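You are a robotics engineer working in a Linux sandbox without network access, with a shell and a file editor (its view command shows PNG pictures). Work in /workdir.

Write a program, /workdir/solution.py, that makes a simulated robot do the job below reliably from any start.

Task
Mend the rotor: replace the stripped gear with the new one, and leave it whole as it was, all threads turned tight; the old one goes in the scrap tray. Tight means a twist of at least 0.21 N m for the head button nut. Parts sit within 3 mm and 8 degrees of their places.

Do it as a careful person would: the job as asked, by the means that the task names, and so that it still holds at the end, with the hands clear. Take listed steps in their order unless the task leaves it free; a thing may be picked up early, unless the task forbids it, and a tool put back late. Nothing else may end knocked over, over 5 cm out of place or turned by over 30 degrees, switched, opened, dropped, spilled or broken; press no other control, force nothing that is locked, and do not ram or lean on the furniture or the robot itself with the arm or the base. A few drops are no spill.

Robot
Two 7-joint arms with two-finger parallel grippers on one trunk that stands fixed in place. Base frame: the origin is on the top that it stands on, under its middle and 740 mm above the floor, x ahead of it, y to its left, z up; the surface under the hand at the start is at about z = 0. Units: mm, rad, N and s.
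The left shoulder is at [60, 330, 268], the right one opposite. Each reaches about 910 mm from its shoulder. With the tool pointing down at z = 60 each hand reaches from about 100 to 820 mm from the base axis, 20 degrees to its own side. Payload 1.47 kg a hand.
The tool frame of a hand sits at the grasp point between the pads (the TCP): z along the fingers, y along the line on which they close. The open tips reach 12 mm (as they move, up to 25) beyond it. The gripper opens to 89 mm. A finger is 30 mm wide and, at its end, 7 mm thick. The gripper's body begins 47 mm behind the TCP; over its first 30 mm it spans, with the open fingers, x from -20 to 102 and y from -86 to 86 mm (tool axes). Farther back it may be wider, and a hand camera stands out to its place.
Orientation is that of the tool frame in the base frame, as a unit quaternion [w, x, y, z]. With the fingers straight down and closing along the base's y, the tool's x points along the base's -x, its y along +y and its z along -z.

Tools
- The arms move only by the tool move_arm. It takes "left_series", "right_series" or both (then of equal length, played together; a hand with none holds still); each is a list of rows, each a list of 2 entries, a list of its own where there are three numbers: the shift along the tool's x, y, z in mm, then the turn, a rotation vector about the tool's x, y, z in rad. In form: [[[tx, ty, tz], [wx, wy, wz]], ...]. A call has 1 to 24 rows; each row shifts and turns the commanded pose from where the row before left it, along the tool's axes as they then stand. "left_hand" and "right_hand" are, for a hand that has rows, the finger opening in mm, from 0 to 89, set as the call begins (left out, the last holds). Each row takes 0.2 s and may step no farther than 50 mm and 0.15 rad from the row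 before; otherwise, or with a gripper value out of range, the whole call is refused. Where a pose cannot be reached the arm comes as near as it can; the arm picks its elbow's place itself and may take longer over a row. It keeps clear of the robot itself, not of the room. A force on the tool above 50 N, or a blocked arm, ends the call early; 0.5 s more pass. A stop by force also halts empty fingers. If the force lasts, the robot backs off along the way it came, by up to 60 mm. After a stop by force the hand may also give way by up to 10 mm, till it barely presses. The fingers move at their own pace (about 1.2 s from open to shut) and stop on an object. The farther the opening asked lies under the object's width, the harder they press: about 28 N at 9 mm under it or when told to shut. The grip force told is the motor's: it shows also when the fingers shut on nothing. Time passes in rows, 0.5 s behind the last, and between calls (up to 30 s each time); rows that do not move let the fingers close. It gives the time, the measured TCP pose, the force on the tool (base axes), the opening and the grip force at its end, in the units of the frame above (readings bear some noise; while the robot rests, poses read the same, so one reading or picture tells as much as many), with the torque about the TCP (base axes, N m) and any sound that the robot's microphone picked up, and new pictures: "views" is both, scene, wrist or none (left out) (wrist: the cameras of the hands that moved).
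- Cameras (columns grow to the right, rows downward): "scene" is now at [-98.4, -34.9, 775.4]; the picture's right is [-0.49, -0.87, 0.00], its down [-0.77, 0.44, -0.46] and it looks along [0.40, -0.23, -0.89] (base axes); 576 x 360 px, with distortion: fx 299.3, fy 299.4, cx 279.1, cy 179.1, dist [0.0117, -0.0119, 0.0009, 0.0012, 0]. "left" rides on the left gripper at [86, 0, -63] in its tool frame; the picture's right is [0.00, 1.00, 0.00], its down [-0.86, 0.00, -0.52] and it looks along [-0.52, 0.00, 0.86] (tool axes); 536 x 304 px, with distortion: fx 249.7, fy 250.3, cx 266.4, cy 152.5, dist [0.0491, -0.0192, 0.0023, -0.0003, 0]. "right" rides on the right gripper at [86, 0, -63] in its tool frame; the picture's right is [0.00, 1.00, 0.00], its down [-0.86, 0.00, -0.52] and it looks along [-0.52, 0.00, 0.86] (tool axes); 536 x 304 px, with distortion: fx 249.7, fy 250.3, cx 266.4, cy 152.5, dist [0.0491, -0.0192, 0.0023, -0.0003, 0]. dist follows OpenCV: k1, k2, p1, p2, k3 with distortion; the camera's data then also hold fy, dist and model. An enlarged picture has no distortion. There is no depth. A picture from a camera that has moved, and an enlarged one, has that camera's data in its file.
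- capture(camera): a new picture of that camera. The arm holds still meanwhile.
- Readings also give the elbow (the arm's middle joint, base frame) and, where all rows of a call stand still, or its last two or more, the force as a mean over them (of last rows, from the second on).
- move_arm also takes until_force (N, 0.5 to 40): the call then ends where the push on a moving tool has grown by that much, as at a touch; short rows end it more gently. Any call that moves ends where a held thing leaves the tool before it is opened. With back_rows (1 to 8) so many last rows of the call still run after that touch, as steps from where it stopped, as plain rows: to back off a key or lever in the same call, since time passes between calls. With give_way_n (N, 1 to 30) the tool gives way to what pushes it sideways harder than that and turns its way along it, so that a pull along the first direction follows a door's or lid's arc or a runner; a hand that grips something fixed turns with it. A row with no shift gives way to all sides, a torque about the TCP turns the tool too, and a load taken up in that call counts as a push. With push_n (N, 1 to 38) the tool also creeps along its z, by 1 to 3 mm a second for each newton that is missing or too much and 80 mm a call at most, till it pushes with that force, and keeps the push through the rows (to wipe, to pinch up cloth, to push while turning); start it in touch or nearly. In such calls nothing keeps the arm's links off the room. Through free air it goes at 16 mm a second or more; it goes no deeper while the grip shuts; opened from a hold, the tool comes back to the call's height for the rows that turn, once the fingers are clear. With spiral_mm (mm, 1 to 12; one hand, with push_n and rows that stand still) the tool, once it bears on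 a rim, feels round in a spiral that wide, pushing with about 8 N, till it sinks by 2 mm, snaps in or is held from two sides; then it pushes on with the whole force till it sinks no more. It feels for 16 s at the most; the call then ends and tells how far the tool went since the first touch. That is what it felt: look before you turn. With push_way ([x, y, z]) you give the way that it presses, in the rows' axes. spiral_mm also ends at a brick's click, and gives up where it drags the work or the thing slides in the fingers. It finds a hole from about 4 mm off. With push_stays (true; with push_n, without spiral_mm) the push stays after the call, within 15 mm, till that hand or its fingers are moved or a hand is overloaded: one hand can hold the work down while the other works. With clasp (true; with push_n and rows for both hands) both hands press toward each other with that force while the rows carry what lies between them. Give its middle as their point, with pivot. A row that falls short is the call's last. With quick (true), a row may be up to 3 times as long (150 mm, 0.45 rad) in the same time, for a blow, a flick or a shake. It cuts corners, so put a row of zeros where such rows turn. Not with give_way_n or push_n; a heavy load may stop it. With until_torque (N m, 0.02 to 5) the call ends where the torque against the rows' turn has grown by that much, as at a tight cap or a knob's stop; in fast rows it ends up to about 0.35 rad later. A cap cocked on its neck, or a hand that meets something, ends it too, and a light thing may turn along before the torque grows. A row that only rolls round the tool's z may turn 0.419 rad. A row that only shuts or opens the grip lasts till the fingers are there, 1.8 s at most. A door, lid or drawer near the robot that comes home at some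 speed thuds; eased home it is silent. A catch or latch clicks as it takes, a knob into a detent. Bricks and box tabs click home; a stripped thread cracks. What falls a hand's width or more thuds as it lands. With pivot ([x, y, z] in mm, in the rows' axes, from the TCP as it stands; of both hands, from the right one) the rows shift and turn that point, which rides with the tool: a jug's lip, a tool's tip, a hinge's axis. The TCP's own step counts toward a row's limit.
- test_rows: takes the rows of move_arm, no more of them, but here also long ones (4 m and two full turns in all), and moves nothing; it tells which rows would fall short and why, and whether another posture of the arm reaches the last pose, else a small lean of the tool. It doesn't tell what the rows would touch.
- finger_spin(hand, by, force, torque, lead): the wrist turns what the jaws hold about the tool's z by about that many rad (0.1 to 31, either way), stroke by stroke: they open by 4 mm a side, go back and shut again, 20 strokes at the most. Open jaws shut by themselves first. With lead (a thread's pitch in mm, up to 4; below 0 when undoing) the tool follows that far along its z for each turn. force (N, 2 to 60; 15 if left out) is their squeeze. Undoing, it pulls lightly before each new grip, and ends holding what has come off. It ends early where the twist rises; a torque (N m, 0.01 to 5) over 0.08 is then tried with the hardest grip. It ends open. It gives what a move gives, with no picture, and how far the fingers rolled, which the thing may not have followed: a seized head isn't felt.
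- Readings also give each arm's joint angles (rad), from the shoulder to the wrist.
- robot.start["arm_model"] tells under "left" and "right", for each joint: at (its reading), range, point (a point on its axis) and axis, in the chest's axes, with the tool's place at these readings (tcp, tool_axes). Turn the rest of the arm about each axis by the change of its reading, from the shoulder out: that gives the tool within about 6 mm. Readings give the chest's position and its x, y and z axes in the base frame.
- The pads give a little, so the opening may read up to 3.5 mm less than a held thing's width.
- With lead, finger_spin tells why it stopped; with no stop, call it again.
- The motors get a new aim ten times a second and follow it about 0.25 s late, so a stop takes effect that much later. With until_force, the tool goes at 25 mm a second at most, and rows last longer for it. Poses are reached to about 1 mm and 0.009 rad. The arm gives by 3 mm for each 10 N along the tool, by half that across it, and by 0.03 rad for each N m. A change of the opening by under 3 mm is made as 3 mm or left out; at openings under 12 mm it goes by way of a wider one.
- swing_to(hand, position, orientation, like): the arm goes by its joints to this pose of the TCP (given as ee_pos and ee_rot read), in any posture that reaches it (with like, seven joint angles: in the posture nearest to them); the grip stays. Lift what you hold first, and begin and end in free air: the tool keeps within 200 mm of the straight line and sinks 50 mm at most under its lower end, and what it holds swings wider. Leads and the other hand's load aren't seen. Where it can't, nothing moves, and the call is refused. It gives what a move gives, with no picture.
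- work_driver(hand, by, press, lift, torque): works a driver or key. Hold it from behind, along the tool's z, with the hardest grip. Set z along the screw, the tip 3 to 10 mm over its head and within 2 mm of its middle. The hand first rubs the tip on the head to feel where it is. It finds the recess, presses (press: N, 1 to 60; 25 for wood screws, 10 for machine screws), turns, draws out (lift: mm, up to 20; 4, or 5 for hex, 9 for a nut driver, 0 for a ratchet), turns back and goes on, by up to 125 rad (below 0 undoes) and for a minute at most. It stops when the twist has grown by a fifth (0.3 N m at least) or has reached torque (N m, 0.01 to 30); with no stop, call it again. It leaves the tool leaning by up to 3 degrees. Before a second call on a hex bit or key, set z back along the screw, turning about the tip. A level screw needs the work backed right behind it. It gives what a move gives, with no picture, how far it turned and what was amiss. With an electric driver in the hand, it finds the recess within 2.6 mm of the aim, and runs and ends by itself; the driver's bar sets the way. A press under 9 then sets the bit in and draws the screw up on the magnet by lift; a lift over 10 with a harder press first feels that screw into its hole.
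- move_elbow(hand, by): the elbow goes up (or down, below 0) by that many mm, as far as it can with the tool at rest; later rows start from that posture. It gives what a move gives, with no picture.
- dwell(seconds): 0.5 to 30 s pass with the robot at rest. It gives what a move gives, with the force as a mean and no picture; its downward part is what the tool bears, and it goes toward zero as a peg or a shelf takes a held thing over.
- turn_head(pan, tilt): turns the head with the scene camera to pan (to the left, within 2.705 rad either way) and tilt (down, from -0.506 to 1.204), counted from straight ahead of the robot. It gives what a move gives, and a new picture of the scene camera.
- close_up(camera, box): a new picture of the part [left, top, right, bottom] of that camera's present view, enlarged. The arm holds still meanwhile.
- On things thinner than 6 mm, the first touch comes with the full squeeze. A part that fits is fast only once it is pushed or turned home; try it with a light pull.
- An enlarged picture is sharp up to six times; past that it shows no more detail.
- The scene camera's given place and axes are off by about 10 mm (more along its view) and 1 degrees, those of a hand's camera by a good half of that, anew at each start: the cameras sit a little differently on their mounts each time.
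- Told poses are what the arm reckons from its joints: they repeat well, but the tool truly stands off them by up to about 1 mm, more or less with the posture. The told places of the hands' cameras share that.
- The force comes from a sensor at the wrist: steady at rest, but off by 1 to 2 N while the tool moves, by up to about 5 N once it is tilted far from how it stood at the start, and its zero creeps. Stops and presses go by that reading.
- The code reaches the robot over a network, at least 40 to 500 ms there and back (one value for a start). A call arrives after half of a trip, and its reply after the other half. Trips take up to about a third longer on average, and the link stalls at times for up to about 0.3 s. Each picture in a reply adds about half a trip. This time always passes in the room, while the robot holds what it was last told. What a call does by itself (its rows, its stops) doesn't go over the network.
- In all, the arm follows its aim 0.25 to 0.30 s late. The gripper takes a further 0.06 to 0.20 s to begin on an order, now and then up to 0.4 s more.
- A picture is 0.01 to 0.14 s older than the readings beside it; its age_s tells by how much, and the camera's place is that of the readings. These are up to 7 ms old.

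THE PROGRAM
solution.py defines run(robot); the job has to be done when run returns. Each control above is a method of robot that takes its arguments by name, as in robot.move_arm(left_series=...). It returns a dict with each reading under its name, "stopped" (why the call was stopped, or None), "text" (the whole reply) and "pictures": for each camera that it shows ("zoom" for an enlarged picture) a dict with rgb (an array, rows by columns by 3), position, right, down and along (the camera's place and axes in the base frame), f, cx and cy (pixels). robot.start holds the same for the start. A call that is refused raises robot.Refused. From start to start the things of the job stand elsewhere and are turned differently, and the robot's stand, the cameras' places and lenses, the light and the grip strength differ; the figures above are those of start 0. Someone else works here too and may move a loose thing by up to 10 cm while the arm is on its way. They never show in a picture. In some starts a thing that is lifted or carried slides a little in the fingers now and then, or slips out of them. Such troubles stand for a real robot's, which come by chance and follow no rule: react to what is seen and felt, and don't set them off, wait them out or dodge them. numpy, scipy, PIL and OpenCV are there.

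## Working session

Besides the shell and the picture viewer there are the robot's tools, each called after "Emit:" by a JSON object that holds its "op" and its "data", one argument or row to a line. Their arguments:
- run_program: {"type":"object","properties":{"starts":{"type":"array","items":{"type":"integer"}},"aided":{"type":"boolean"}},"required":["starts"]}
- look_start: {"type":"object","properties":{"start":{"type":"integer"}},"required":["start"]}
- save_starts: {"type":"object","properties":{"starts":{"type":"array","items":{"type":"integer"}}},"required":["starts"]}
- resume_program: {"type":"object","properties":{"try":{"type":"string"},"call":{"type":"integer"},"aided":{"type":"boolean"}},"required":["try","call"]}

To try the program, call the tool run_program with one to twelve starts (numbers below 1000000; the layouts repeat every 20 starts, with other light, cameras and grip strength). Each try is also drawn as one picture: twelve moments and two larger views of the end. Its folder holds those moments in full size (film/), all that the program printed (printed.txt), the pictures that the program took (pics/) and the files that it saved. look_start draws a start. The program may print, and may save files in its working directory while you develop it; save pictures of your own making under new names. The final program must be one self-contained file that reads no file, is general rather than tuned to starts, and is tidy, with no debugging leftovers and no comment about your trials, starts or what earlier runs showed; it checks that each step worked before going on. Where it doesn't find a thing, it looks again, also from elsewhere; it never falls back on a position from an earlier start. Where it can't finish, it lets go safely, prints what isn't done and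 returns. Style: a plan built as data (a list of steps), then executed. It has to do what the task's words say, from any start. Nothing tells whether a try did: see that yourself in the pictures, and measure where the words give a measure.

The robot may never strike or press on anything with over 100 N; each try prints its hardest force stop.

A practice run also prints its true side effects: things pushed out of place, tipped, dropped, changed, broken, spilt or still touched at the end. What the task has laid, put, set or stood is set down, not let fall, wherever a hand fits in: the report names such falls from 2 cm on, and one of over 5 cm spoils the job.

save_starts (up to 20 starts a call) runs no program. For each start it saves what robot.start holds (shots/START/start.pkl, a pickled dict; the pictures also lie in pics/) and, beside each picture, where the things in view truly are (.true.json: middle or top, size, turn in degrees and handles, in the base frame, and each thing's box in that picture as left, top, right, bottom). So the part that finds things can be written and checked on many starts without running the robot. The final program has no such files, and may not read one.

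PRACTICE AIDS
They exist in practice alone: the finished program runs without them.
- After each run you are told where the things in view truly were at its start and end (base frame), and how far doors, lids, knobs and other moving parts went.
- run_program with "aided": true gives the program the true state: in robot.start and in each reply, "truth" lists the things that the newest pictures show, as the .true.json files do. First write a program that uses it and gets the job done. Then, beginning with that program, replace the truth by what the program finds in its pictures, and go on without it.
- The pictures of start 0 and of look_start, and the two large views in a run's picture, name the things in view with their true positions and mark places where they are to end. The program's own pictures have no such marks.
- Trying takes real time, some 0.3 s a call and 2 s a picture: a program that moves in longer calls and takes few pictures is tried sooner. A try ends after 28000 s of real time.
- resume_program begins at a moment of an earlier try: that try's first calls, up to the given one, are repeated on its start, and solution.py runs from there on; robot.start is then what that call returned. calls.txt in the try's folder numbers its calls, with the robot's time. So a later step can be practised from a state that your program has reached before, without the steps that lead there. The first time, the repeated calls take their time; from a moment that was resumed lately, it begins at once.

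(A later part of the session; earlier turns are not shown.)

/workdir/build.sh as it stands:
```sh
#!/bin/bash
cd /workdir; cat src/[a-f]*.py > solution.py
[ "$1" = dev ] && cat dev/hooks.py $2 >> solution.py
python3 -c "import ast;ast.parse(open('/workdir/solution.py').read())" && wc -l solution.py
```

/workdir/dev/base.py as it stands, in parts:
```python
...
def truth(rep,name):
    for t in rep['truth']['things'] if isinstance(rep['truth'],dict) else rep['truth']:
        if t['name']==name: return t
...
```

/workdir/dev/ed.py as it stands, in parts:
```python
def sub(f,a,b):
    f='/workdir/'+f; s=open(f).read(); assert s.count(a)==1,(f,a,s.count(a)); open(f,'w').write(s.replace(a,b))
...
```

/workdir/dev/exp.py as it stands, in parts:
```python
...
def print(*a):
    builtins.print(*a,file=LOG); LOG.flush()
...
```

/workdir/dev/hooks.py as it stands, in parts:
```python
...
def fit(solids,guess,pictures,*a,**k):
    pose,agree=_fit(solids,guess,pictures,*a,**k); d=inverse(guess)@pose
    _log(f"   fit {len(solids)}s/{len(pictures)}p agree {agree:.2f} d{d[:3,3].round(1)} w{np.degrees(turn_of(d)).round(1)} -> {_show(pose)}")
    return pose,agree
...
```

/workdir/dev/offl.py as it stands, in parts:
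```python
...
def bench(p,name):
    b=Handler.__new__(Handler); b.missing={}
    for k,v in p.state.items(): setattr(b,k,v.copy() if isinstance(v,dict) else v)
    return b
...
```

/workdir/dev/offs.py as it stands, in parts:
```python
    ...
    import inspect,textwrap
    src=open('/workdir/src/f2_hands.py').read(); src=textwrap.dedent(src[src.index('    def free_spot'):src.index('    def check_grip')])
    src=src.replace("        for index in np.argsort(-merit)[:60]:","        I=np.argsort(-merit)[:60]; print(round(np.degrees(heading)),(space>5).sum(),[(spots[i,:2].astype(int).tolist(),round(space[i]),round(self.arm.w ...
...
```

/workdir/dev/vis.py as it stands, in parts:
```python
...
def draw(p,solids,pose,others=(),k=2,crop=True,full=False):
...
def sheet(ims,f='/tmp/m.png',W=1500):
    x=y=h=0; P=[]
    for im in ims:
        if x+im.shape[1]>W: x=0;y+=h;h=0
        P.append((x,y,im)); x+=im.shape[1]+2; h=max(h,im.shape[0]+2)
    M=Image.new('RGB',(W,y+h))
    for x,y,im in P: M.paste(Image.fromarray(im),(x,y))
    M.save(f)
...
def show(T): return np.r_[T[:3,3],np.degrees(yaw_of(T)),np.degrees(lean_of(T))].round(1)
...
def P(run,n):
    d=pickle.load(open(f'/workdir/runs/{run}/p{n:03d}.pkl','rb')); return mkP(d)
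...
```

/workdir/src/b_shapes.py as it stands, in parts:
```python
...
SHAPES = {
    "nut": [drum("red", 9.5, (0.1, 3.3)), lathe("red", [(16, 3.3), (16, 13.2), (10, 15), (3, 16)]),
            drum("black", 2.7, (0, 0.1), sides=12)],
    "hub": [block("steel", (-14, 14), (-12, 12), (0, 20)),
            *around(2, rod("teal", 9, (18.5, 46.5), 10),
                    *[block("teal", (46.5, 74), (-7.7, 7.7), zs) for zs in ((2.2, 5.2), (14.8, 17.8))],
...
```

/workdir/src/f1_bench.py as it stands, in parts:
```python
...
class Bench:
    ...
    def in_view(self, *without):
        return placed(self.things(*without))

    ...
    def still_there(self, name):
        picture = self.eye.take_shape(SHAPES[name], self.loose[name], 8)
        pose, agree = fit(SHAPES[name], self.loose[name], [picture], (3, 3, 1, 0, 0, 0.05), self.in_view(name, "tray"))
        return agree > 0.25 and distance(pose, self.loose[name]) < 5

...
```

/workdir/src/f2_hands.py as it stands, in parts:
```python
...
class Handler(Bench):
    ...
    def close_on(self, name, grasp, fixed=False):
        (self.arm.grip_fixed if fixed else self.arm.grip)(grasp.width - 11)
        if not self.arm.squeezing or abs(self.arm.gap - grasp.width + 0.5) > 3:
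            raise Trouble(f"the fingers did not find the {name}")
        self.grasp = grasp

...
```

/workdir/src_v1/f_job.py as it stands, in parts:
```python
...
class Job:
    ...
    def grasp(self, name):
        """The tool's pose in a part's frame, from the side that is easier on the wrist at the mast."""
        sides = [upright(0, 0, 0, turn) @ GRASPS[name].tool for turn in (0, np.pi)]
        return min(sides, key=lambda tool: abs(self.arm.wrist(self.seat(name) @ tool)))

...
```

```bash
cd /workdir && cat runs/0[34]*/log.txt | grep -B1 "< still_there False" | grep -v "^--" | paste - - | sed 's/  */ /g' | awk '$4>0.1' | sed 's/ fit [0-9]*s.1p//; s/w\[[^<]*</</' | cut -c1-170
```

```text
 agree 0.26 d[ 2.8 -3.1 0.3] < still_there False [259.2 65.5 9. 1.4 0. ] true [272.0, 59.0, 20.0] 67.0 tilt 167
 agree 0.17 d[-0.7 1.1 -0. ] < still_there False [ 319.3 66.1 9. -120.6 0. ] err [ 17.3 -50.9 0. ] 4.4
 agree 0.27 d[-1.6 -0.4 0.3] < still_there False [ 317.9 -143.5 9. -45.8 0. ] err [-3.9 -1.1 7. ] 2.2
 agree 0.57 d[ 4. -2.9 -1.4] < still_there False [346.1 -74.1 27.3 -29.5 14.6] err [ 0.1 -3.1 2.3] -0.0
 agree 0.24 d[-0. 1.4 -0. ] < still_there False [135. -18.7 0. -40.1 0. ] err [ 1. -0.7 5. ] 0.0
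 agree 0.25 d[-0.3 -0.1 0. ] < still_there False [135.2 -18.8 0. 9.1 0. ] true [134.0, -18.0, 13.0] -41.0 tilt 152
 agree 0.12 d[0.6 2.2 0.2] < still_there False [134.9 -18.7 0. -43.8 0. ] err [ 0.9 -0.7 5. ] -0.0
 agree 0.49 d[-6. 1.2 1. ] < still_there False [282.7 171. 9. 150. 0. ] err [14.3 26.6 22. ] -178.0
 agree 0.21 d[ 0.9 -2.6 -0.7] < still_there False [ 345.9 -4.6 9. -132.1 0. ] err [1.9 1.4 0. ] -0.1
 agree 0.21 d[0.1 1.6 0.8] < still_there False [236.3 2. 9. 77.9 0. ] true [222.0, 6.0, 16.0] 77.0 tilt 156
 agree 0.15 d[-0.2 -0. 0.3] < still_there False [235. 1.8 9. 76.5 0. ] true [221.0, 6.0, 16.0] 76.0 tilt 156
 agree 0.30 d[ 0.4 -0.6 -0.5] < still_there False [ 209.6 26.8 9. -120. 0. ] true [222.0, 20.0, 16.0] -120.0 tilt 157
```

```bash
cd /workdir && sed -i 's/return agree > 0.25 and distance(pose, self.loose/return agree > 0.3 and distance(pose, self.loose/' src/f1_bench.py && python3 dev/mkres.py 045_start118 107 "$(cat dev/again.txt)
STEP='mount'; job.loose['bridge']=upright(218,-21,9,1.2); globals()['TRIES']=6; print(job.attempt('again','bridge'))"
```

```text
1831 solution.py
clutter 236
```

Emit:
{"op": "resume_program", "data": {
  "try": "045_start118",
  "call": 454,
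  "aided": true
}}

```text
start 118: the program ran to its end; ended at 1352 s after 248 calls; force stops 0; side effects: none; picture: runs/050_start118/film.png
truly, at the start (base frame, mm): mast stand middle [308.0, -146.0, 88.0], turned -79.0 degrees; tail drive gear middle [308.0, -146.0, 39.0], turned -79.0 degrees; new gear middle [274.0, 154.0, 20.0], turned -19.0 degrees; bearing bridge middle [320.0, -143.0, 96.0], turned -79.0 degrees; swashplate middle [320.0, -143.0, 105.0], turned -79.0 degrees; swash driver middle [308.0, -146.0, 124.0], turned -79.0 degrees; rotor hub middle [308.0, -146.0, 145.0], turned -79.0 degrees; head button nut middle [308.0, -146.0, 163.0], turned -79.0 degrees; stripped gear middle [308.0, -146.0, 54.0], turned -79.0 degrees; scrap top [320.0, -350.0, 13.0], turned -90.0 degrees; rotor leaflet middle [558.0, -45.0, 133.0], turned -93.0 degrees; grey kit board middle [290.0, -90.0, 11.0], turned -90.0 degrees; scrap tray middle [320.0, -350.0, 22.0], turned -90.0 degrees
truly, at the end (base frame, mm): mast stand middle [308.0, -146.0, 88.0], turned -79.0 degrees; tail drive gear middle [308.0, -146.0, 39.0], turned -78.0 degrees; new gear middle [308.0, -146.0, 54.0], turned -78.0 degrees; bearing bridge middle [200.0, 33.0, 37.0], turned -120.0 degrees; swashplate middle [326.0, 11.0, 21.0], turned -44.0 degrees; swash driver middle [334.0, 73.0, 16.0], turned -165.0 degrees; rotor hub middle [389.0, 50.0, 19.0], turned -90.0 degrees; head button nut middle [385.0, 157.0, 17.0], turned -20.0 degrees; stripped gear middle [320.0, -350.0, 24.0], turned -135.0 degrees; scrap top [320.0, -350.0, 13.0], turned -90.0 degrees; grey kit board middle [290.0, -90.0, 11.0], turned -90.0 degrees; rotor leaflet middle [558.0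, -45.0, 133.0], turned -93.0 degrees; scrap tray middle [320.0, -350.0, 22.0], turned -90.0 degrees; field tray middle [95.0, 580.0, 15.0], turned 0.0 degrees
again bridge: test
again bridge: -2.0 is not a number from 0 to 89
again bridge: -2.0 is not a number from 0 to 89
again bridge: -2.0 is not a number from 0 to 89
again bridge: -2.0 is not a number from 0 to 89
again bridge: -2.0 is not a number from 0 to 89
False
t 1351.0 calls 243 pics 74
```

```bash
cd /workdir && python3 - <<'E'
import sys; sys.path.insert(0,'dev')
from ed import *
sub('src/f2_hands.py','(grasp.width - 11)','(max(grasp.width - 11, 1))')
E
python3 dev/mkres.py 045_start118 107 "$(cat dev/again.txt)
STEP='mount'; job.loose['bridge']=upright(218,-21,9,1.2); globals()['TRIES']=6; print(job.attempt('again','bridge'))"
```

```text
1831 solution.py
clutter 236
```

Emit:
{"op": "resume_program", "data": {
  "try": "045_start118",
  "call": 454,
  "aided": true
}}

```text
start 118: the program ran to its end; ended at 1164 s after 144 calls; force stops 0; side effects: none; picture: runs/051_start118/film.png
truly, at the start (base frame, mm): mast stand middle [308.0, -146.0, 88.0], turned -79.0 degrees; tail drive gear middle [308.0, -146.0, 39.0], turned -79.0 degrees; new gear middle [274.0, 154.0, 20.0], turned -19.0 degrees; bearing bridge middle [320.0, -143.0, 96.0], turned -79.0 degrees; swashplate middle [320.0, -143.0, 105.0], turned -79.0 degrees; swash driver middle [308.0, -146.0, 124.0], turned -79.0 degrees; rotor hub middle [308.0, -146.0, 145.0], turned -79.0 degrees; head button nut middle [308.0, -146.0, 163.0], turned -79.0 degrees; stripped gear middle [308.0, -146.0, 54.0], turned -79.0 degrees; scrap top [320.0, -350.0, 13.0], turned -90.0 degrees; rotor leaflet middle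 [558.0, -45.0, 133.0], turned -93.0 degrees; grey kit board middle [290.0, -90.0, 11.0], turned -90.0 degrees; scrap tray middle [320.0, -350.0, 22.0], turned -90.0 degrees
truly, at the end (base frame, mm): mast stand middle [308.0, -146.0, 88.0], turned -79.0 degrees; tail drive gear middle [308.0, -146.0, 39.0], turned -78.0 degrees; new gear middle [308.0, -146.0, 54.0], turned -78.0 degrees; bearing bridge middle [320.0, -143.0, 96.0], turned -79.0 degrees; swashplate middle [326.0, 11.0, 21.0], turned -44.0 degrees; swash driver middle [334.0, 73.0, 16.0], turned -165.0 degrees; rotor hub middle [389.0, 50.0, 19.0], turned -90.0 degrees; head button nut middle [385.0, 157.0, 17.0], turned -20.0 degrees; stripped gear middle [320.0, -350.0, 24.0], turned -135.0 degrees; scrap top [320.0, -350.0, 13.0], turned -90.0 degrees; grey kit board middle [290.0, -90.0, 11.0], turned -90.0 degrees; scrap tray middle [320.0, -350.0, 22.0], turned -90.0 degrees; rotor leaflet middle [558.0, -45.0, 133.0], turned -93.0 degrees; field tray middle [95.0, 580.0, 15.0], turned 0.0 degrees
again bridge: test
[335.0, 182.0, 26.0] 0
True
t 1163.9 calls 144 pics 37
```

```bash
cd /workdir && python3 dev/mkres.py 045_start113 32 "$(cat dev/again.txt)
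STEP='set_aside'; job.loose['driver']=upright(286,-148,190,0); globals()['TRIES']=6; print(job.attempt('again','driver'))"
```

```text
1831 solution.py
clutter 101
```

Emit:
{"op": "resume_program", "data": {
  "try": "045_start113",
  "call": 177,
  "aided": true
}}

```text
start 113: the program ran to its end; ended at 976 s after 363 calls; force stops 0; side effects: none; picture: runs/052_start113/film.png
truly, at the start (base frame, mm): mast stand middle [280.0, -182.0, 88.0], turned -111.0 degrees; tail drive gear middle [280.0, -182.0, 39.0], turned -111.0 degrees; new gear middle [139.0, 4.0, 18.0], turned 4.0 degrees; bearing bridge middle [292.0, -187.0, 96.0], turned -111.0 degrees; swashplate middle [291.0, -187.0, 105.0], turned -111.0 degrees; swash driver middle [280.0, -182.0, 124.0], turned -111.0 degrees; rotor hub middle [280.0, -182.0, 145.0], turned -111.0 degrees; head button nut middle [280.0, -182.0, 163.0], turned -111.0 degrees; stripped gear middle [280.0, -182.0, 54.0], turned -111.0 degrees; scrap top [320.0, -400.0, 13.0], turned -90.0 degrees; scrap tray middle [320.0, -400.0, 22.0], turned -90.0 degrees; grey kit board middle [290.0, -140.0, 11.0], turned -90.0 degrees; rotor leaflet middle [555.0, -164.0, 133.0], turned -88.0 degrees
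truly, at the end (base frame, mm): mast stand middle [280.0, -183.0, 88.0], turned -111.0 degrees; tail drive gear middle [280.0, -183.0, 39.0], turned -111.0 degrees; new gear middle [139.0, 4.0, 18.0], turned 4.0 degrees; bearing bridge middle [292.0, -187.0, 96.0], turned -111.0 degrees; swashplate middle [292.0, -187.0, 105.0], turned -111.0 degrees; swash driver middle [286.0, -148.0, 100.0], turned -112.0 degrees; rotor hub middle [389.0, 57.0, 19.0], turned -90.0 degrees; head button nut middle [384.0, 166.0, 17.0], turned -16.0 degrees; stripped gear middle [280.0, -183.0, 54.0], turned -111.0 degrees; scrap top [320.0, -400.0, 13.0], turned -90.0 degrees; grey kit board middle [290.0, -140.0, 11.0], turned -90.0 degrees; rotor leaflet middle [555.0, -164.0, 133.0], turned -88.0 degrees; scrap tray middle [320.0, -400.0, 22.0], turned -90.0 degrees
again driver: test
again driver: the driver is nowhere to be seen
again driver: the driver is nowhere to be seen
again driver: the driver is nowhere to be seen
again driver: the driver is nowhere to be seen
again driver: the driver is nowhere to be seen
False
t 976.0 calls 363 pics 132
```

```bash
cd /workdir && grep -n -m1 -B6 -A45 "> spot driver (\?\|> spot driver arr" runs/052_start113/log.txt >/dev/null; n=$(grep -n -m1 "> spot driver.*90)" runs/052_start113/log.txt | cut -d: -f1); sed -n "$((n-8)),$((n+40))p" runs/052_start113/log.txt | grep -v "move_\|close_up" | sed 's/^ *//; s/  */ /g' | cut -c1-130 | head -30
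```

```text
pic 24
! right hand out of reach, approached as far as the arm can: row 1
pic 25
> spot driver arr ([ 280.46 -183.84 9.35],90)
fit 3s/3p agree 0.14 d[-0.2 -1.7 -0.3] w[ 0. 0. -9.8] -> [ 297.6 -166.5 127.7 68.1 0. ]
fit 3s/3p agree 0.29 d[ 0.3 -6.5 1.4] w[0. 0. 1.3] -> [ 286.5 -148. 89.4 20.8 0. ]
fit 3s/3p agree 0.17 d[-4.3 3.3 -1.1] w[0. 0. 3.7] -> [ 287.2 -147.5 110.9 13.5 0. ]
fit 3s/3p agree 0.30 d[-0.4 -0.6 0.9] w[-4.7 1.7 0.7] -> [ 286.3 -148.7 90.3 21.4 5. ]
fit 3s/3p agree 0.34 d[-0.3 -0.2 1.6] w[-2.9 2.1 0.5] -> [ 286. -148.8 91.9 21.8 8.5]
fit 3s/3p agree 0.36 d[-0.2 -0.4 0.1] w[-2.5 2.7 3.4] -> [ 286. -149.3 92. 24.7 12.1]
fit 3s/3p agree 0.14 d[ 1.5 -1.2 -1. ] w[-1.2 3.4 -2.6] -> [ 299.2 -165.6 126.8 65.5 3.6]
fit 3s/3p agree 0.17 d[-0.6 0.1 0.1] w[-2.5 3.1 -2.5] -> [ 298.9 -166.1 126.9 62.9 7.5]
fit 3s/3p agree 0.14 d[-0.3 -0. 0.4] w[0.3 2.2 0.3] -> [ 298.8 -166.3 127.3 63. 9.3]
> spot driver on its side arr ([ 280.46 -183.84 9.35],90)
fit 3s/3p agree 0.12 d[ 7.1 -1.7 -1.1] w[0. 0. 1.4] -> [ 308. -155. 118.9 89. 0. ]
fit 3s/3p agree 0.12 d[1.4 0.2 0.3] w[ 0. 0. -15.3] -> [ 298.4 -194.7 120.3 52.9 0. ]
fit 3s/3p agree 0.12 d[ 1.5 2.6 -0.4] w[ 0. 0. -13.5] -> [ 314.1 -225.6 47.6 54.7 0. ]
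fit 3s/3p agree 0.10 d[5.3 6.2 0.3] w[ 0. 0. -11.5] -> [ 297.9 -162.3 120.3 121.1 0. ]
fit 3s/3p agree 0.11 d[ 0.5 0. -1.1] w[0. 0. 0.] -> [ 305.5 -162. 118.9 177.7 0. ]
fit 3s/3p agree 0.08 d[-0.1 1.4 -1.1] w[ 0. 0. -1.7] -> [ 307. -162.9 118.9 -139. 0. ]
fit 3s/3p agree 0.11 d[ 3.5 -0.1 0.6] w[ 0. 0. -4.8] -> [ 305.8 -165.5 120.6 -97.1 0. ]
fit 3s/3p agree 0.09 d[-0.6 -7.3 1.6] w[ 0. 0. -1.4] -> [ 300.2 -166.5 121.6 -48.7 0. ]
fit 3s/3p agree 0.11 d[-6.5 -1.2 0.9] w[0. 0. 0.7] -> [ 299.5 -162.9 120.9 -1.7 0. ]
fit 3s/3p agree 0.13 d[-5.4 5.7 1. ] w[0. 0. 7.9] -> [ 298.2 -161.4 121. 50.6 0. ]
fit 3s/3p agree 0.16 d[ 1. -0.3 1.5] w[-1.3 1.4 0.7] -> [ 299. -160.8 122.5 51.3 1.9]
fit 3s/3p agree 0.16 d[-0.7 -0.7 -0.2] w[-2.3 2.3 -0. ] -> [ 299.1 -161.9 122.3 51.1 5.2]
fit 3s/3p agree 0.15 d[-0.3 -0.2 0.4] w[-0.2 0.4 0.5] -> [ 299.1 -162.2 122.7 51.6 5.7]
fit 3s/3p agree 0.11 d[ 0.3 0. -0.3] w[ 0.5 -0.6 0.6] -> [ 308. -154.6 118.6 89.6 0.7]
fit 3s/3p agree 0.11 d[ 0. 0.1 -0. ] w[ 0.4 -0.1 -0.2] -> [ 307.8 -154.6 118.5 89.4 1.1]
fit 3s/3p agree 0.11 d[-0. 0. 0.] w[-0.1 0. 0. ] -> [ 307.8 -154.6 118.5 89.5 1. ]
```

```bash
cd /workdir && python3 - <<'E'
import sys; sys.path.insert(0,'dev')
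from offl import *
ps=[P('052_start113',n) for n in (23,24,25)]; b=bench(ps[-1],'driver'); T=ps[-1].truth['driver']; print(show(T),ps[-1].raw['driver']['tilt'])
o=b.in_view('driver','tray')
pose,a=fit(SHAPES['driver'],T,ps,(2,2,3,.1,.1,.1),o); print(show(pose),a)
sheet([draw(p,SHAPES['driver'],pose,o,k=4) for p in ps])
E
```

```text
[ 286. -148.   79. -112.    0.] 34
[ 286.4 -148.5   87.7 -110.9    1.2] 0.35668789808917195
```

```bash
cd /workdir && python3 dev/mkres.py 045_start114 11 "$(cat dev/again.txt)
STEP='set_aside'; job.loose['nut']=upright(200,-80,190,0); globals()['TRIES']=5; print(job.attempt('again','nut'))"
```

```text
1831 solution.py
clutter 90
```

Emit:
{"op": "resume_program", "data": {
  "try": "045_start114",
  "call": 90,
  "aided": true
}}

```text
start 114: the program ran to its end; ended at 527 s after 164 calls; force stops 0; side effects: rm gear is still touched; picture: runs/053_start114/film.png
truly, at the start (base frame, mm): mast stand middle [293.0, -175.0, 88.0], turned -125.0 degrees; tail drive gear middle [293.0, -175.0, 39.0], turned -125.0 degrees; new gear middle [162.0, 47.0, 20.0], turned -120.0 degrees; bearing bridge middle [303.0, -183.0, 96.0], turned -125.0 degrees; swashplate middle [303.0, -182.0, 105.0], turned -125.0 degrees; swash driver middle [293.0, -175.0, 124.0], turned -125.0 degrees; rotor hub middle [293.0, -175.0, 145.0], turned -125.0 degrees; head button nut middle [293.0, -175.0, 163.0], turned -125.0 degrees; stripped gear middle [293.0, -175.0, 54.0], turned -125.0 degrees; scrap top [316.0, -391.0, 13.0], turned -90.0 degrees; scrap tray middle [316.0, -391.0, 22.0], turned -90.0 degrees; grey kit board middle [285.0, -131.0, 11.0], turned -90.0 degrees; rotor leaflet middle [556.0, -161.0,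 133.0], turned -90.0 degrees
truly, at the end (base frame, mm): mast stand middle [293.0, -175.0, 88.0], turned -125.0 degrees; tail drive gear middle [293.0, -175.0, 39.0], turned -125.0 degrees; new gear middle [163.0, 53.0, 25.0], turned -120.0 degrees; bearing bridge middle [303.0, -182.0, 96.0], turned -125.0 degrees; swashplate middle [303.0, -182.0, 105.0], turned -125.0 degrees; swash driver middle [293.0, -175.0, 124.0], turned -125.0 degrees; rotor hub middle [293.0, -175.0, 145.0], turned -125.0 degrees; head button nut middle [134.0, -18.0, 13.0], turned -41.0 degrees; stripped gear middle [293.0, -175.0, 54.0], turned -125.0 degrees; scrap top [316.0, -391.0, 13.0], turned -90.0 degrees; grey kit board middle [285.0, -131.0, 11.0], turned -90.0 degrees; scrap tray middle [316.0, -391.0, 22.0], turned -90.0 degrees; rotor leaflet middle [556.0, -161.0, 133.0], turned -90.0 degrees
again nut: test
[134.0, -18.0, 13.0] 152
again nut: the nut is no longer where it was
again nut: the nut on its back is no longer where it was
[134.0, -18.0, 13.0] 152
again nut: the fingers did not get down to the nut
[134.0, -18.0, 13.0] 152
again nut: the fingers did not get down to the nut
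False
t 526.8 calls 164 pics 48
```

```bash
cd /workdir && cp -r src src_v7 && ./build.sh dev && awk 'length>120 {print FILENAME": "FNR}' src/*.py
```

```text
1818 solution.py
```

Emit:
{"op": "run_program", "data": {
  "starts": [121,122,123,124,125,126,127,128,129,130,131,132],
  "aided": true
}}

```text
start 121: the program ran to its end; ended at 885 s after 497 calls; force stops 0; side effects: none; picture: runs/054_start121/film.png
truly, at the start (base frame, mm): mast stand middle [301.0, -149.0, 88.0], turned -146.0 degrees; tail drive gear middle [301.0, -149.0, 39.0], turned -146.0 degrees; new gear middle [131.0, 58.0, 18.0], turned 106.0 degrees; shaft collar middle [301.0, -149.0, 72.0], turned -146.0 degrees; bearing bridge middle [308.0, -159.0, 96.0], turned -146.0 degrees; swashplate middle [308.0, -159.0, 105.0], turned -146.0 degrees; swash driver middle [301.0, -149.0, 124.0], turned -146.0 degrees; rotor hub middle [301.0, -149.0, 145.0], turned -146.0 degrees; head button nut middle [301.0, -149.0, 163.0], turned -146.0 degrees; stripped gear middle [301.0, -149.0, 54.0], turned -146.0 degrees; scrap top [314.0, -401.0, 13.0], turned -90.0 degrees; scrap tray middle [314.0, -401.0, 22.0], turned -90.0 degrees; rotor leaflet middle [548.0, -120.0, 133.0], turned -92.0 degrees; grey kit board middle [286.0, -141.0, 11.0], turned -90.0 degrees
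truly, at the end (base frame, mm): mast stand middle [301.0, -148.0, 88.0], turned -146.0 degrees; tail drive gear middle [301.0, -148.0, 39.0], turned -146.0 degrees; new gear middle [302.0, -149.0, 54.0], turned -146.0 degrees; bearing bridge middle [308.0, -159.0, 96.0], turned -146.0 degrees; swashplate middle [308.0, -158.0, 105.0], turned -145.0 degrees; swash driver middle [301.0, -149.0, 124.0], turned -146.0 degrees; rotor hub middle [301.0, -148.0, 145.0], turned -146.0 degrees; head button nut middle [301.0, -148.0, 163.0], turned -66.0 degrees; stripped gear middle [314.0, -400.0, 24.0], turned 45.0 degrees; scrap top [314.0, -401.0, 13.0], turned -90.0 degrees; scrap tray middle [314.0, -401.0, 22.0], turned -90.0 degrees; grey kit board middle [285.0, -141.0, 11.0], turned -90.0 degrees; rotor leaflet middle [548.0, -120.0, 133.0], turned -92.0 degrees
The nut is tight at 0.29 N m.
The rotor is mended.
t 885.0 calls 497 pics 99

start 122: the program ran to its end; ended at 781 s after 452 calls; force stops 0; side effects: none; picture: runs/054_start122/film.png
truly, at the start (base frame, mm): mast stand middle [270.0, -166.0, 88.0], turned -87.0 degrees; tail drive gear middle [270.0, -166.0, 39.0], turned -87.0 degrees; new gear middle [171.0, -7.0, 20.0], turned -94.0 degrees; bearing bridge middle [282.0, -165.0, 96.0], turned -87.0 degrees; swashplate middle [282.0, -165.0, 105.0], turned -87.0 degrees; swash driver middle [270.0, -166.0, 124.0], turned -87.0 degrees; rotor hub middle [270.0, -166.0, 145.0], turned -87.0 degrees; head button nut middle [270.0, -166.0, 163.0], turned -87.0 degrees; stripped gear middle [270.0, -166.0, 54.0], turned -87.0 degrees; scrap top [320.0, -400.0, 13.0], turned -90.0 degrees; rotor leaflet middle [554.0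, -130.0, 133.0], turned -91.0 degrees; grey kit board middle [290.0, -140.0, 11.0], turned -90.0 degrees; scrap tray middle [320.0, -400.0, 22.0], turned -90.0 degrees
truly, at the end (base frame, mm): mast stand middle [270.0, -166.0, 88.0], turned -87.0 degrees; tail drive gear middle [270.0, -166.0, 39.0], turned -87.0 degrees; new gear middle [270.0, -167.0, 54.0], turned -147.0 degrees; bearing bridge middle [282.0, -165.0, 96.0], turned -88.0 degrees; swashplate middle [282.0, -166.0, 105.0], turned -87.0 degrees; swash driver middle [270.0, -167.0, 124.0], turned -88.0 degrees; rotor hub middle [270.0, -167.0, 145.0], turned -88.0 degrees; head button nut middle [270.0, -166.0, 163.0], turned 29.0 degrees; stripped gear middle [320.0, -401.0, 24.0], turned -135.0 degrees; scrap top [320.0, -400.0, 13.0], turned -90.0 degrees; scrap tray middle [320.0, -400.0, 22.0], turned -90.0 degrees; rotor leaflet middle [554.0, -130.0, 133.0], turned -91.0 degrees; grey kit board middle [290.0, -140.0, 11.0], turned -90.0 degrees
The nut is tight at 0.33 N m.
The rotor is mended.
t 780.6 calls 452 pics 91

start 123: the program ran to its end; ended at 819 s after 462 calls; force stops 0; side effects: none; picture: runs/054_start123/film.png
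truly, at the start (base frame, mm): mast stand middle [268.0, -181.0, 88.0], turned -75.0 degrees; tail drive gear middle [268.0, -181.0, 39.0], turned -75.0 degrees; new gear middle [154.0, 25.0, 20.0], turned 33.0 degrees; bearing bridge middle [280.0, -177.0, 96.0], turned -75.0 degrees; swashplate middle [279.0, -178.0, 105.0], turned -75.0 degrees; swash driver middle [268.0, -181.0, 124.0], turned -75.0 degrees; rotor hub middle [268.0, -181.0, 145.0], turned -75.0 degrees; head button nut middle [268.0, -181.0, 163.0], turned -75.0 degrees; stripped gear middle [268.0, -181.0, 54.0], turned -75.0 degrees; scrap top [320.0, -400.0, 13.0], turned -90.0 degrees; rotor leaflet middle [555.0, -123.0, 133.0], turned -91.0 degrees; grey kit board middle [290.0, -140.0, 11.0], turned -90.0 degrees; scrap tray middle [320.0, -400.0, 22.0], turned -90.0 degrees
truly, at the end (base frame, mm): mast stand middle [268.0, -181.0, 88.0], turned -75.0 degrees; tail drive gear middle [268.0, -181.0, 39.0], turned -75.0 degrees; new gear middle [268.0, -181.0, 54.0], turned -14.0 degrees; bearing bridge middle [280.0, -178.0, 96.0], turned -75.0 degrees; swashplate middle [279.0, -178.0, 105.0], turned -77.0 degrees; swash driver middle [268.0, -181.0, 124.0], turned -75.0 degrees; rotor hub middle [268.0, -181.0, 145.0], turned -76.0 degrees; head button nut middle [268.0, -181.0, 163.0], turned 31.0 degrees; stripped gear middle [320.0, -400.0, 24.0], turned -135.0 degrees; scrap top [320.0, -400.0, 13.0], turned -90.0 degrees; scrap tray middle [320.0, -400.0, 22.0], turned -90.0 degrees; rotor leaflet middle [555.0, -123.0, 133.0], turned -91.0 degrees; grey kit board middle [290.0, -140.0, 11.0], turned -90.0 degrees
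The nut is tight at 0.30 N m.
The rotor is mended.
t 818.9 calls 462 pics 91

start 124: the program ran to its end; ended at 828 s after 466 calls; force stops 0; side effects: none; picture: runs/054_start124/film.png
truly, at the start (base frame, mm): mast stand middle [270.0, -135.0, 88.0], turned -94.0 degrees; tail drive gear middle [270.0, -135.0, 39.0], turned -94.0 degrees; new gear middle [168.0, 109.0, 20.0], turned -160.0 degrees; bearing bridge middle [282.0, -135.0, 96.0], turned -94.0 degrees; swashplate middle [282.0, -135.0, 105.0], turned -94.0 degrees; swash driver middle [270.0, -135.0, 124.0], turned -94.0 degrees; rotor hub middle [270.0, -135.0, 145.0], turned -94.0 degrees; head button nut middle [270.0, -135.0, 163.0], turned -94.0 degrees; stripped gear middle [270.0, -135.0, 54.0], turned -94.0 degrees; scrap top [320.0, -350.0, 13.0], turned -90.0 degrees; rotor leaflet middle [556.0, -68.0, 133.0], turned -88.0 degrees; grey kit board middle [290.0, -90.0, 11.0], turned -90.0 degrees; scrap tray middle [320.0, -350.0, 22.0], turned -90.0 degrees
truly, at the end (base frame, mm): mast stand middle [270.0, -135.0, 88.0], turned -94.0 degrees; tail drive gear middle [270.0, -135.0, 39.0], turned -94.0 degrees; new gear middle [271.0, -135.0, 54.0], turned 146.0 degrees; bearing bridge middle [283.0, -135.0, 96.0], turned -94.0 degrees; swashplate middle [282.0, -135.0, 105.0], turned -94.0 degrees; swash driver middle [270.0, -135.0, 124.0], turned -94.0 degrees; rotor hub middle [271.0, -134.0, 145.0], turned -94.0 degrees; head button nut middle [270.0, -135.0, 163.0], turned 26.0 degrees; stripped gear middle [321.0, -350.0, 24.0], turned -135.0 degrees; scrap top [320.0, -350.0, 13.0], turned -90.0 degrees; scrap tray middle [320.0, -350.0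, 22.0], turned -90.0 degrees; grey kit board middle [290.0, -90.0, 11.0], turned -90.0 degrees; rotor leaflet middle [556.0, -68.0, 133.0], turned -88.0 degrees; field tray middle [95.0, 580.0, 15.0], turned 0.0 degrees
mount hub: the hub is no longer where it was
The nut is tight at 0.31 N m.
The rotor is mended.
t 828.2 calls 466 pics 102

start 125: the program ran to its end; ended at 946 s after 461 calls; force stops 0; side effects: none; picture: runs/054_start125/film.png
truly, at the start (base frame, mm): mast stand middle [271.0, -179.0, 88.0], turned -74.0 degrees; tail drive gear middle [271.0, -179.0, 39.0], turned -74.0 degrees; new gear middle [149.0, 24.0, 20.0], turned 99.0 degrees; bearing bridge middle [283.0, -175.0, 96.0], turned -74.0 degrees; swashplate middle [282.0, -175.0, 105.0], turned -74.0 degrees; swash driver middle [271.0, -179.0, 124.0], turned -74.0 degrees; rotor hub middle [271.0, -179.0, 145.0], turned -74.0 degrees; head button nut middle [271.0, -179.0, 163.0], turned -74.0 degrees; stripped gear middle [271.0, -179.0, 54.0], turned -74.0 degrees; scrap top [315.0, -402.0, 13.0], turned -89.0 degrees; scrap tray middle [315.0, -402.0, 22.0], turned -89.0 degrees; rotor leaflet middle [544.0, -122.0, 133.0], turned -91.0 degrees; grey kit board middle [280.0, -143.0, 11.0], turned -89.0 degrees
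truly, at the end (base frame, mm): mast stand middle [271.0, -178.0, 88.0], turned -74.0 degrees; tail drive gear middle [271.0, -178.0, 39.0], turned -73.0 degrees; new gear middle [270.0, -178.0, 54.0], turned 44.0 degrees; bearing bridge middle [283.0, -175.0, 96.0], turned -74.0 degrees; swashplate middle [282.0, -175.0, 105.0], turned -73.0 degrees; swash driver middle [271.0, -178.0, 124.0], turned -73.0 degrees; rotor hub middle [271.0, -179.0, 145.0], turned -74.0 degrees; head button nut middle [271.0, -178.0, 163.0], turned 9.0 degrees; stripped gear middle [316.0, -401.0, 24.0], turned -134.0 degrees; scrap top [316.0, -402.0, 13.0], turned -89.0 degrees; scrap tray middle [316.0, -402.0, 22.0], turned -89.0 degrees; rotor leaflet middle [544.0, -122.0, 133.0], turned -91.0 degrees; grey kit board middle [280.0, -142.0, 11.0], turned -89.0 degrees
The nut is tight at 0.30 N m.
The rotor is mended.
t 946.3 calls 461 pics 93

start 126: the program ran to its end; ended at 1080 s after 533 calls; force stops 0; side effects: none; picture: runs/054_start126/film.png
truly, at the start (base frame, mm): mast stand middle [304.0, -150.0, 88.0], turned -94.0 degrees; tail drive gear middle [304.0, -150.0, 39.0], turned -94.0 degrees; new gear middle [144.0, 58.0, 19.0], turned 94.0 degrees; bearing bridge middle [316.0, -151.0, 96.0], turned -94.0 degrees; swashplate middle [316.0, -151.0, 105.0], turned -94.0 degrees; swash driver middle [304.0, -150.0, 124.0], turned -94.0 degrees; rotor hub middle [304.0, -150.0, 145.0], turned -94.0 degrees; head button nut middle [304.0, -150.0, 163.0], turned -94.0 degrees; stripped gear middle [304.0, -150.0, 54.0], turned -94.0 degrees; scrap top [320.0, -400.0, 13.0], turned -90.0 degrees; scrap tray middle [320.0, -400.0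, 22.0], turned -90.0 degrees; rotor leaflet middle [554.0, -221.0, 133.0], turned -88.0 degrees; grey kit board middle [290.0, -140.0, 11.0], turned -90.0 degrees
truly, at the end (base frame, mm): mast stand middle [303.0, -150.0, 88.0], turned -95.0 degrees; tail drive gear middle [303.0, -150.0, 39.0], turned -95.0 degrees; new gear middle [303.0, -150.0, 54.0], turned 85.0 degrees; bearing bridge middle [316.0, -151.0, 96.0], turned -95.0 degrees; swashplate middle [315.0, -151.0, 105.0], turned -95.0 degrees; swash driver middle [303.0, -150.0, 124.0], turned -95.0 degrees; rotor hub middle [303.0, -150.0, 145.0], turned -95.0 degrees; head button nut middle [303.0, -150.0, 163.0], turned -11.0 degrees; stripped gear middle [320.0, -399.0, 24.0], turned -135.0 degrees; scrap top [320.0, -400.0, 13.0], turned -90.0 degrees; scrap tray middle [320.0, -400.0, 22.0], turned -90.0 degrees; rotor leaflet middle [554.0, -221.0, 133.0], turned -88.0 degrees; grey kit board middle [290.0, -140.0, 11.0], turned -90.0 degrees
set_aside bridge: the bridge touched down too early
set_aside bridge: stopped in row 10 (right hand): the held thing left the tool; the commanded pose is now the measured one
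mount bridge: stopped in row 5 (right hand): the held thing left the tool; the commanded pose is now the measured one
The nut is tight at 0.30 N m.
The rotor is mended.
t 1079.4 calls 533 pics 116

start 127: the program ran to its end; ended at 920 s after 436 calls; force stops 0; side effects: none; picture: runs/054_start127/film.png
truly, at the start (base frame, mm): mast stand middle [299.0, -160.0, 88.0], turned -128.0 degrees; tail drive gear middle [299.0, -160.0, 39.0], turned -128.0 degrees; new gear middle [139.0, 61.0, 19.0], turned 12.0 degrees; bearing bridge middle [308.0, -168.0, 96.0], turned -128.0 degrees; swashplate middle [308.0, -167.0, 105.0], turned -128.0 degrees; swash driver middle [299.0, -160.0, 124.0], turned -128.0 degrees; rotor hub middle [299.0, -160.0, 145.0], turned -128.0 degrees; head button nut middle [299.0, -160.0, 163.0], turned -128.0 degrees; stripped gear middle [299.0, -160.0, 54.0], turned -128.0 degrees; scrap top [314.0, -419.0, 13.0], turned -90.0 degrees; scrap tray middle [314.0, -419.0, 22.0], turned -90.0 degrees; rotor leaflet middle [540.0, -159.0, 133.0], turned -91.0 degrees; grey kit board middle [284.0, -159.0, 11.0], turned -90.0 degrees
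truly, at the end (base frame, mm): mast stand middle [298.0, -159.0, 88.0], turned -128.0 degrees; tail drive gear middle [298.0, -159.0, 39.0], turned -128.0 degrees; new gear middle [298.0, -159.0, 54.0], turned -68.0 degrees; bearing bridge middle [308.0, -167.0, 96.0], turned -129.0 degrees; swashplate middle [308.0, -167.0, 105.0], turned -129.0 degrees; swash driver middle [299.0, -159.0, 124.0], turned -129.0 degrees; rotor hub middle [298.0, -160.0, 145.0], turned -128.0 degrees; head button nut middle [298.0, -159.0, 163.0], turned -29.0 degrees; stripped gear middle [314.0, -418.0, 24.0], turned -135.0 degrees; scrap top [314.0, -418.0, 13.0], turned -90.0 degrees; scrap tray middle [314.0, -418.0, 22.0], turned -90.0 degrees; rotor leaflet middle [540.0, -159.0, 133.0], turned -91.0 degrees; grey kit board middle [284.0, -158.0, 11.0], turned -90.0 degrees
The nut is tight at 0.32 N m.
The rotor is mended.
t 919.6 calls 436 pics 91

start 128: the program ran to its end; ended at 856 s after 435 calls; force stops 0; side effects: none; picture: runs/054_start128/film.png
truly, at the start (base frame, mm): mast stand middle [259.0, -170.0, 88.0], turned -98.0 degrees; tail drive gear middle [259.0, -170.0, 39.0], turned -98.0 degrees; new gear middle [147.0, 46.0, 20.0], turned 144.0 degrees; bearing bridge middle [271.0, -172.0, 96.0], turned -98.0 degrees; swashplate middle [271.0, -171.0, 105.0], turned -98.0 degrees; swash driver middle [259.0, -170.0, 124.0], turned -98.0 degrees; rotor hub middle [259.0, -170.0, 145.0], turned -98.0 degrees; head button nut middle [259.0, -170.0, 163.0], turned -98.0 degrees; stripped gear middle [259.0, -170.0, 54.0], turned -98.0 degrees; scrap top [320.0, -400.0, 13.0], turned -90.0 degrees; rotor leaflet middle [544.0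, -51.0, 133.0], turned -89.0 degrees; scrap tray middle [320.0, -400.0, 22.0], turned -90.0 degrees; grey kit board middle [290.0, -140.0, 11.0], turned -90.0 degrees
truly, at the end (base frame, mm): mast stand middle [258.0, -170.0, 88.0], turned -97.0 degrees; tail drive gear middle [258.0, -170.0, 39.0], turned -97.0 degrees; new gear middle [259.0, -170.0, 54.0], turned 144.0 degrees; bearing bridge middle [271.0, -172.0, 96.0], turned -97.0 degrees; swashplate middle [270.0, -171.0, 105.0], turned -98.0 degrees; swash driver middle [258.0, -170.0, 124.0], turned -98.0 degrees; rotor hub middle [258.0, -170.0, 145.0], turned -97.0 degrees; head button nut middle [258.0, -170.0, 163.0], turned 16.0 degrees; stripped gear middle [321.0, -400.0, 24.0], turned -135.0 degrees; scrap top [320.0, -400.0, 13.0], turned -90.0 degrees; scrap tray middle [320.0, -400.0, 22.0], turned -90.0 degrees; grey kit board middle [290.0, -140.0, 11.0], turned -90.0 degrees; rotor leaflet middle [544.0, -51.0, 133.0], turned -89.0 degrees
The nut is tight at 0.32 N m.
The rotor is mended.
t 855.9 calls 435 pics 91

start 129: the program ran to its end; ended at 1402 s after 663 calls; force stops 0; side effects: none; picture: runs/054_start129/film.png
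truly, at the start (base frame, mm): mast stand middle [294.0, -157.0, 88.0], turned -76.0 degrees; tail drive gear middle [294.0, -157.0, 39.0], turned -76.0 degrees; new gear middle [144.0, 51.0, 20.0], turned -123.0 degrees; bearing bridge middle [306.0, -154.0, 96.0], turned -76.0 degrees; swashplate middle [305.0, -154.0, 105.0], turned -76.0 degrees; swash driver middle [294.0, -157.0, 124.0], turned -76.0 degrees; rotor hub middle [294.0, -157.0, 145.0], turned -76.0 degrees; head button nut middle [294.0, -157.0, 163.0], turned -76.0 degrees; stripped gear middle [294.0, -157.0, 54.0], turned -76.0 degrees; scrap top [311.0, -402.0, 13.0], turned -90.0 degrees; rotor leaflet middle [550.0, -193.0, 133.0], turned -90.0 degrees; grey kit board middle [282.0, -142.0, 11.0], turned -90.0 degrees; scrap tray middle [311.0, -402.0, 22.0], turned -90.0 degrees
truly, at the end (base frame, mm): mast stand middle [294.0, -157.0, 88.0], turned -76.0 degrees; tail drive gear middle [294.0, -157.0, 39.0], turned -76.0 degrees; new gear middle [294.0, -157.0, 54.0], turned -136.0 degrees; bearing bridge middle [306.0, -154.0, 96.0], turned -75.0 degrees; swashplate middle [306.0, -154.0, 105.0], turned -76.0 degrees; swash driver middle [294.0, -157.0, 124.0], turned -76.0 degrees; rotor hub middle [294.0, -157.0, 145.0], turned -76.0 degrees; head button nut middle [294.0, -157.0, 163.0], turned 25.0 degrees; stripped gear middle [313.0, -403.0, 24.0], turned -140.0 degrees; scrap top [311.0, -402.0, 13.0], turned -90.0 degrees; scrap tray middle [311.0, -402.0, 22.0], turned -90.0 degrees; rotor leaflet middle [550.0, -193.0, 133.0], turned -90.0 degrees; grey kit board middle [282.0, -142.0, 11.0], turned -90.0 degrees
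set_aside swashplate: the swashplate has slipped from the fingers
mount collar: stopped in row 6 (right hand): the held thing left the tool; the commanded pose is now the measured one
mount collar: the fingers did not get down to the collar on its side
mount collar: stopped in row 9 (right hand): the held thing left the tool; the commanded pose is now the measured one
The nut is tight at 0.30 N m.
The rotor is mended.
t 1402.2 calls 663 pics 145

start 130: the program ran to its end; ended at 1129 s after 649 calls; force stops 0; side effects: none; picture: runs/054_start130/film.png
truly, at the start (base frame, mm): mast stand middle [255.0, -191.0, 88.0], turned -67.0 degrees; tail drive gear middle [255.0, -191.0, 39.0], turned -67.0 degrees; new gear middle [148.0, 47.0, 20.0], turned -170.0 degrees; bearing bridge middle [266.0, -186.0, 96.0], turned -67.0 degrees; swashplate middle [266.0, -186.0, 105.0], turned -67.0 degrees; swash driver middle [255.0, -191.0, 124.0], turned -67.0 degrees; rotor hub middle [255.0, -191.0, 145.0], turned -67.0 degrees; head button nut middle [255.0, -191.0, 163.0], turned -67.0 degrees; stripped gear middle [255.0, -191.0, 54.0], turned -67.0 degrees; scrap top [320.0, -400.0, 13.0], turned -90.0 degrees; rotor leaflet middle [558.0, -115.0, 133.0], turned -86.0 degrees; grey kit board middle [290.0, -140.0, 11.0], turned -90.0 degrees; scrap tray middle [320.0, -400.0, 22.0], turned -90.0 degrees
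truly, at the end (base frame, mm): mast stand middle [254.0, -191.0, 88.0], turned -67.0 degrees; tail drive gear middle [254.0, -191.0, 39.0], turned -67.0 degrees; new gear middle [255.0, -190.0, 54.0], turned -127.0 degrees; bearing bridge middle [266.0, -186.0, 96.0], turned -67.0 degrees; swashplate middle [265.0, -186.0, 105.0], turned -68.0 degrees; swash driver middle [254.0, -191.0, 124.0], turned -67.0 degrees; rotor hub middle [254.0, -191.0, 145.0], turned -68.0 degrees; head button nut middle [254.0, -191.0, 163.0], turned 117.0 degrees; stripped gear middle [319.0, -399.0, 24.0], turned -135.0 degrees; scrap top [320.0, -400.0, 13.0], turned -90.0 degrees; scrap tray middle [320.0, -400.0, 22.0], turned -90.0 degrees; grey kit board middle [290.0, -140.0, 11.0], turned -90.0 degrees; rotor leaflet middle [558.0, -115.0, 133.0], turned -86.0 degrees
set_aside nut: stopped in row 19 (right hand): the held thing left the tool; the commanded pose is now the measured one
mount new gear: stopped in row 2 (right hand): the held thing left the tool; the commanded pose is now the measured one
mount new gear: the new gear is no longer where it was
mount new gear: the new gear is no longer where it was
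The nut is tight at 0.30 N m.
The rotor is mended.
t 1129.0 calls 649 pics 147

start 131: the program ran to its end; ended at 789 s after 447 calls; force stops 0; side effects: none; picture: runs/054_start131/film.png
truly, at the start (base frame, mm): mast stand middle [305.0, -140.0, 88.0], turned -85.0 degrees; tail drive gear middle [305.0, -140.0, 39.0], turned -85.0 degrees; new gear middle [140.0, 61.0, 19.0], turned 170.0 degrees; bearing bridge middle [317.0, -139.0, 96.0], turned -85.0 degrees; swashplate middle [317.0, -139.0, 105.0], turned -85.0 degrees; swash driver middle [305.0, -140.0, 124.0], turned -85.0 degrees; rotor hub middle [305.0, -140.0, 145.0], turned -85.0 degrees; head button nut middle [305.0, -140.0, 163.0], turned -85.0 degrees; stripped gear middle [305.0, -140.0, 54.0], turned -85.0 degrees; scrap top [320.0, -400.0, 13.0], turned -90.0 degrees; rotor leaflet middle [557.0, -134.0, 133.0], turned -90.0 degrees; grey kit board middle [290.0, -140.0, 11.0], turned -90.0 degrees; scrap tray middle [320.0, -400.0, 22.0], turned -90.0 degrees
truly, at the end (base frame, mm): mast stand middle [305.0, -140.0, 88.0], turned -86.0 degrees; tail drive gear middle [305.0, -140.0, 39.0], turned -85.0 degrees; new gear middle [305.0, -139.0, 54.0], turned 155.0 degrees; bearing bridge middle [317.0, -139.0, 96.0], turned -85.0 degrees; swashplate middle [317.0, -138.0, 105.0], turned -86.0 degrees; swash driver middle [305.0, -140.0, 124.0], turned -86.0 degrees; rotor hub middle [305.0, -140.0, 145.0], turned -86.0 degrees; head button nut middle [305.0, -140.0, 163.0], turned 15.0 degrees; stripped gear middle [320.0, -399.0, 24.0], turned -135.0 degrees; scrap top [320.0, -400.0, 13.0], turned -90.0 degrees; scrap tray middle [320.0, -400.0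, 22.0], turned -90.0 degrees; rotor leaflet middle [557.0, -134.0, 133.0], turned -90.0 degrees; grey kit board middle [290.0, -140.0, 11.0], turned -90.0 degrees
The nut is tight at 0.33 N m.
The rotor is mended.
t 789.4 calls 447 pics 91

start 132: the program ran to its end; ended at 632 s after 338 calls; force stops 0; side effects: none; picture: runs/054_start132/film.png
truly, at the start (base frame, mm): mast stand middle [293.0, -144.0, 88.0], turned -91.0 degrees; tail drive gear middle [293.0, -144.0, 39.0], turned -91.0 degrees; new gear middle [142.0, -69.0, 19.0], turned -117.0 degrees; bearing bridge middle [305.0, -144.0, 96.0], turned -91.0 degrees; swashplate middle [305.0, -144.0, 105.0], turned -91.0 degrees; swash driver middle [293.0, -144.0, 124.0], turned -91.0 degrees; rotor hub middle [293.0, -144.0, 145.0], turned -91.0 degrees; head button nut middle [293.0, -144.0, 163.0], turned -91.0 degrees; stripped gear middle [293.0, -144.0, 54.0], turned -91.0 degrees; scrap top [320.0, -400.0, 13.0], turned -90.0 degrees; rotor leaflet middle [549.0, -136.0, 133.0], turned -91.0 degrees; grey kit board middle [290.0, -140.0, 11.0], turned -90.0 degrees; scrap tray middle [320.0, -400.0, 22.0], turned -90.0 degrees
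truly, at the end (base frame, mm): mast stand middle [293.0, -144.0, 88.0], turned -91.0 degrees; tail drive gear middle [292.0, -144.0, 39.0], turned -91.0 degrees; new gear middle [278.0, 39.0, 31.0], turned -90.0 degrees; shaft collar middle [253.0, -16.0, 16.0], turned -15.0 degrees; bearing bridge middle [313.0, 49.0, 26.0], turned -75.0 degrees; swashplate middle [271.0, 169.0, 21.0], turned -31.0 degrees; swash driver middle [335.0, 128.0, 16.0], turned -120.0 degrees; rotor hub middle [390.0, 62.0, 19.0], turned -105.0 degrees; head button nut middle [378.0, 165.0, 17.0], turned -53.0 degrees; stripped gear middle [320.0, -399.0, 24.0], turned -135.0 degrees; scrap top [320.0, -400.0, 13.0], turned -90.0 degrees; grey kit board middle [290.0, -140.0, 11.0], turned -90.0 degrees; rotor leaflet middle [549.0, -136.0, 133.0], turned -91.0 degrees; field tray middle [95.0, 530.0, 15.0], turned 0.0 degrees
mount new gear: the new gear is no longer where it was
mount new gear: there is no room for the new gear
mount new gear: there is no room for the new gear
mount new gear: there is no room for the new gear
mount new gear: there is no room for the new gear
mount new gear: there is no room for the new gear
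mount new gear: there is no room for the new gear
mount new gear: there is no room for the new gear
mount new gear: there is no room for the new gear
mount new gear: there is no room for the new gear
mount new gear: there is no room for the new gear
mount new gear: there is no room for the new gear
Not done: mount new gear; mount collar; mount bridge; mount swashplate; mount driver; mount hub; start_thread nut; screw_down nut; tighten nut; inspect.
t 632.3 calls 338 pics 95
```

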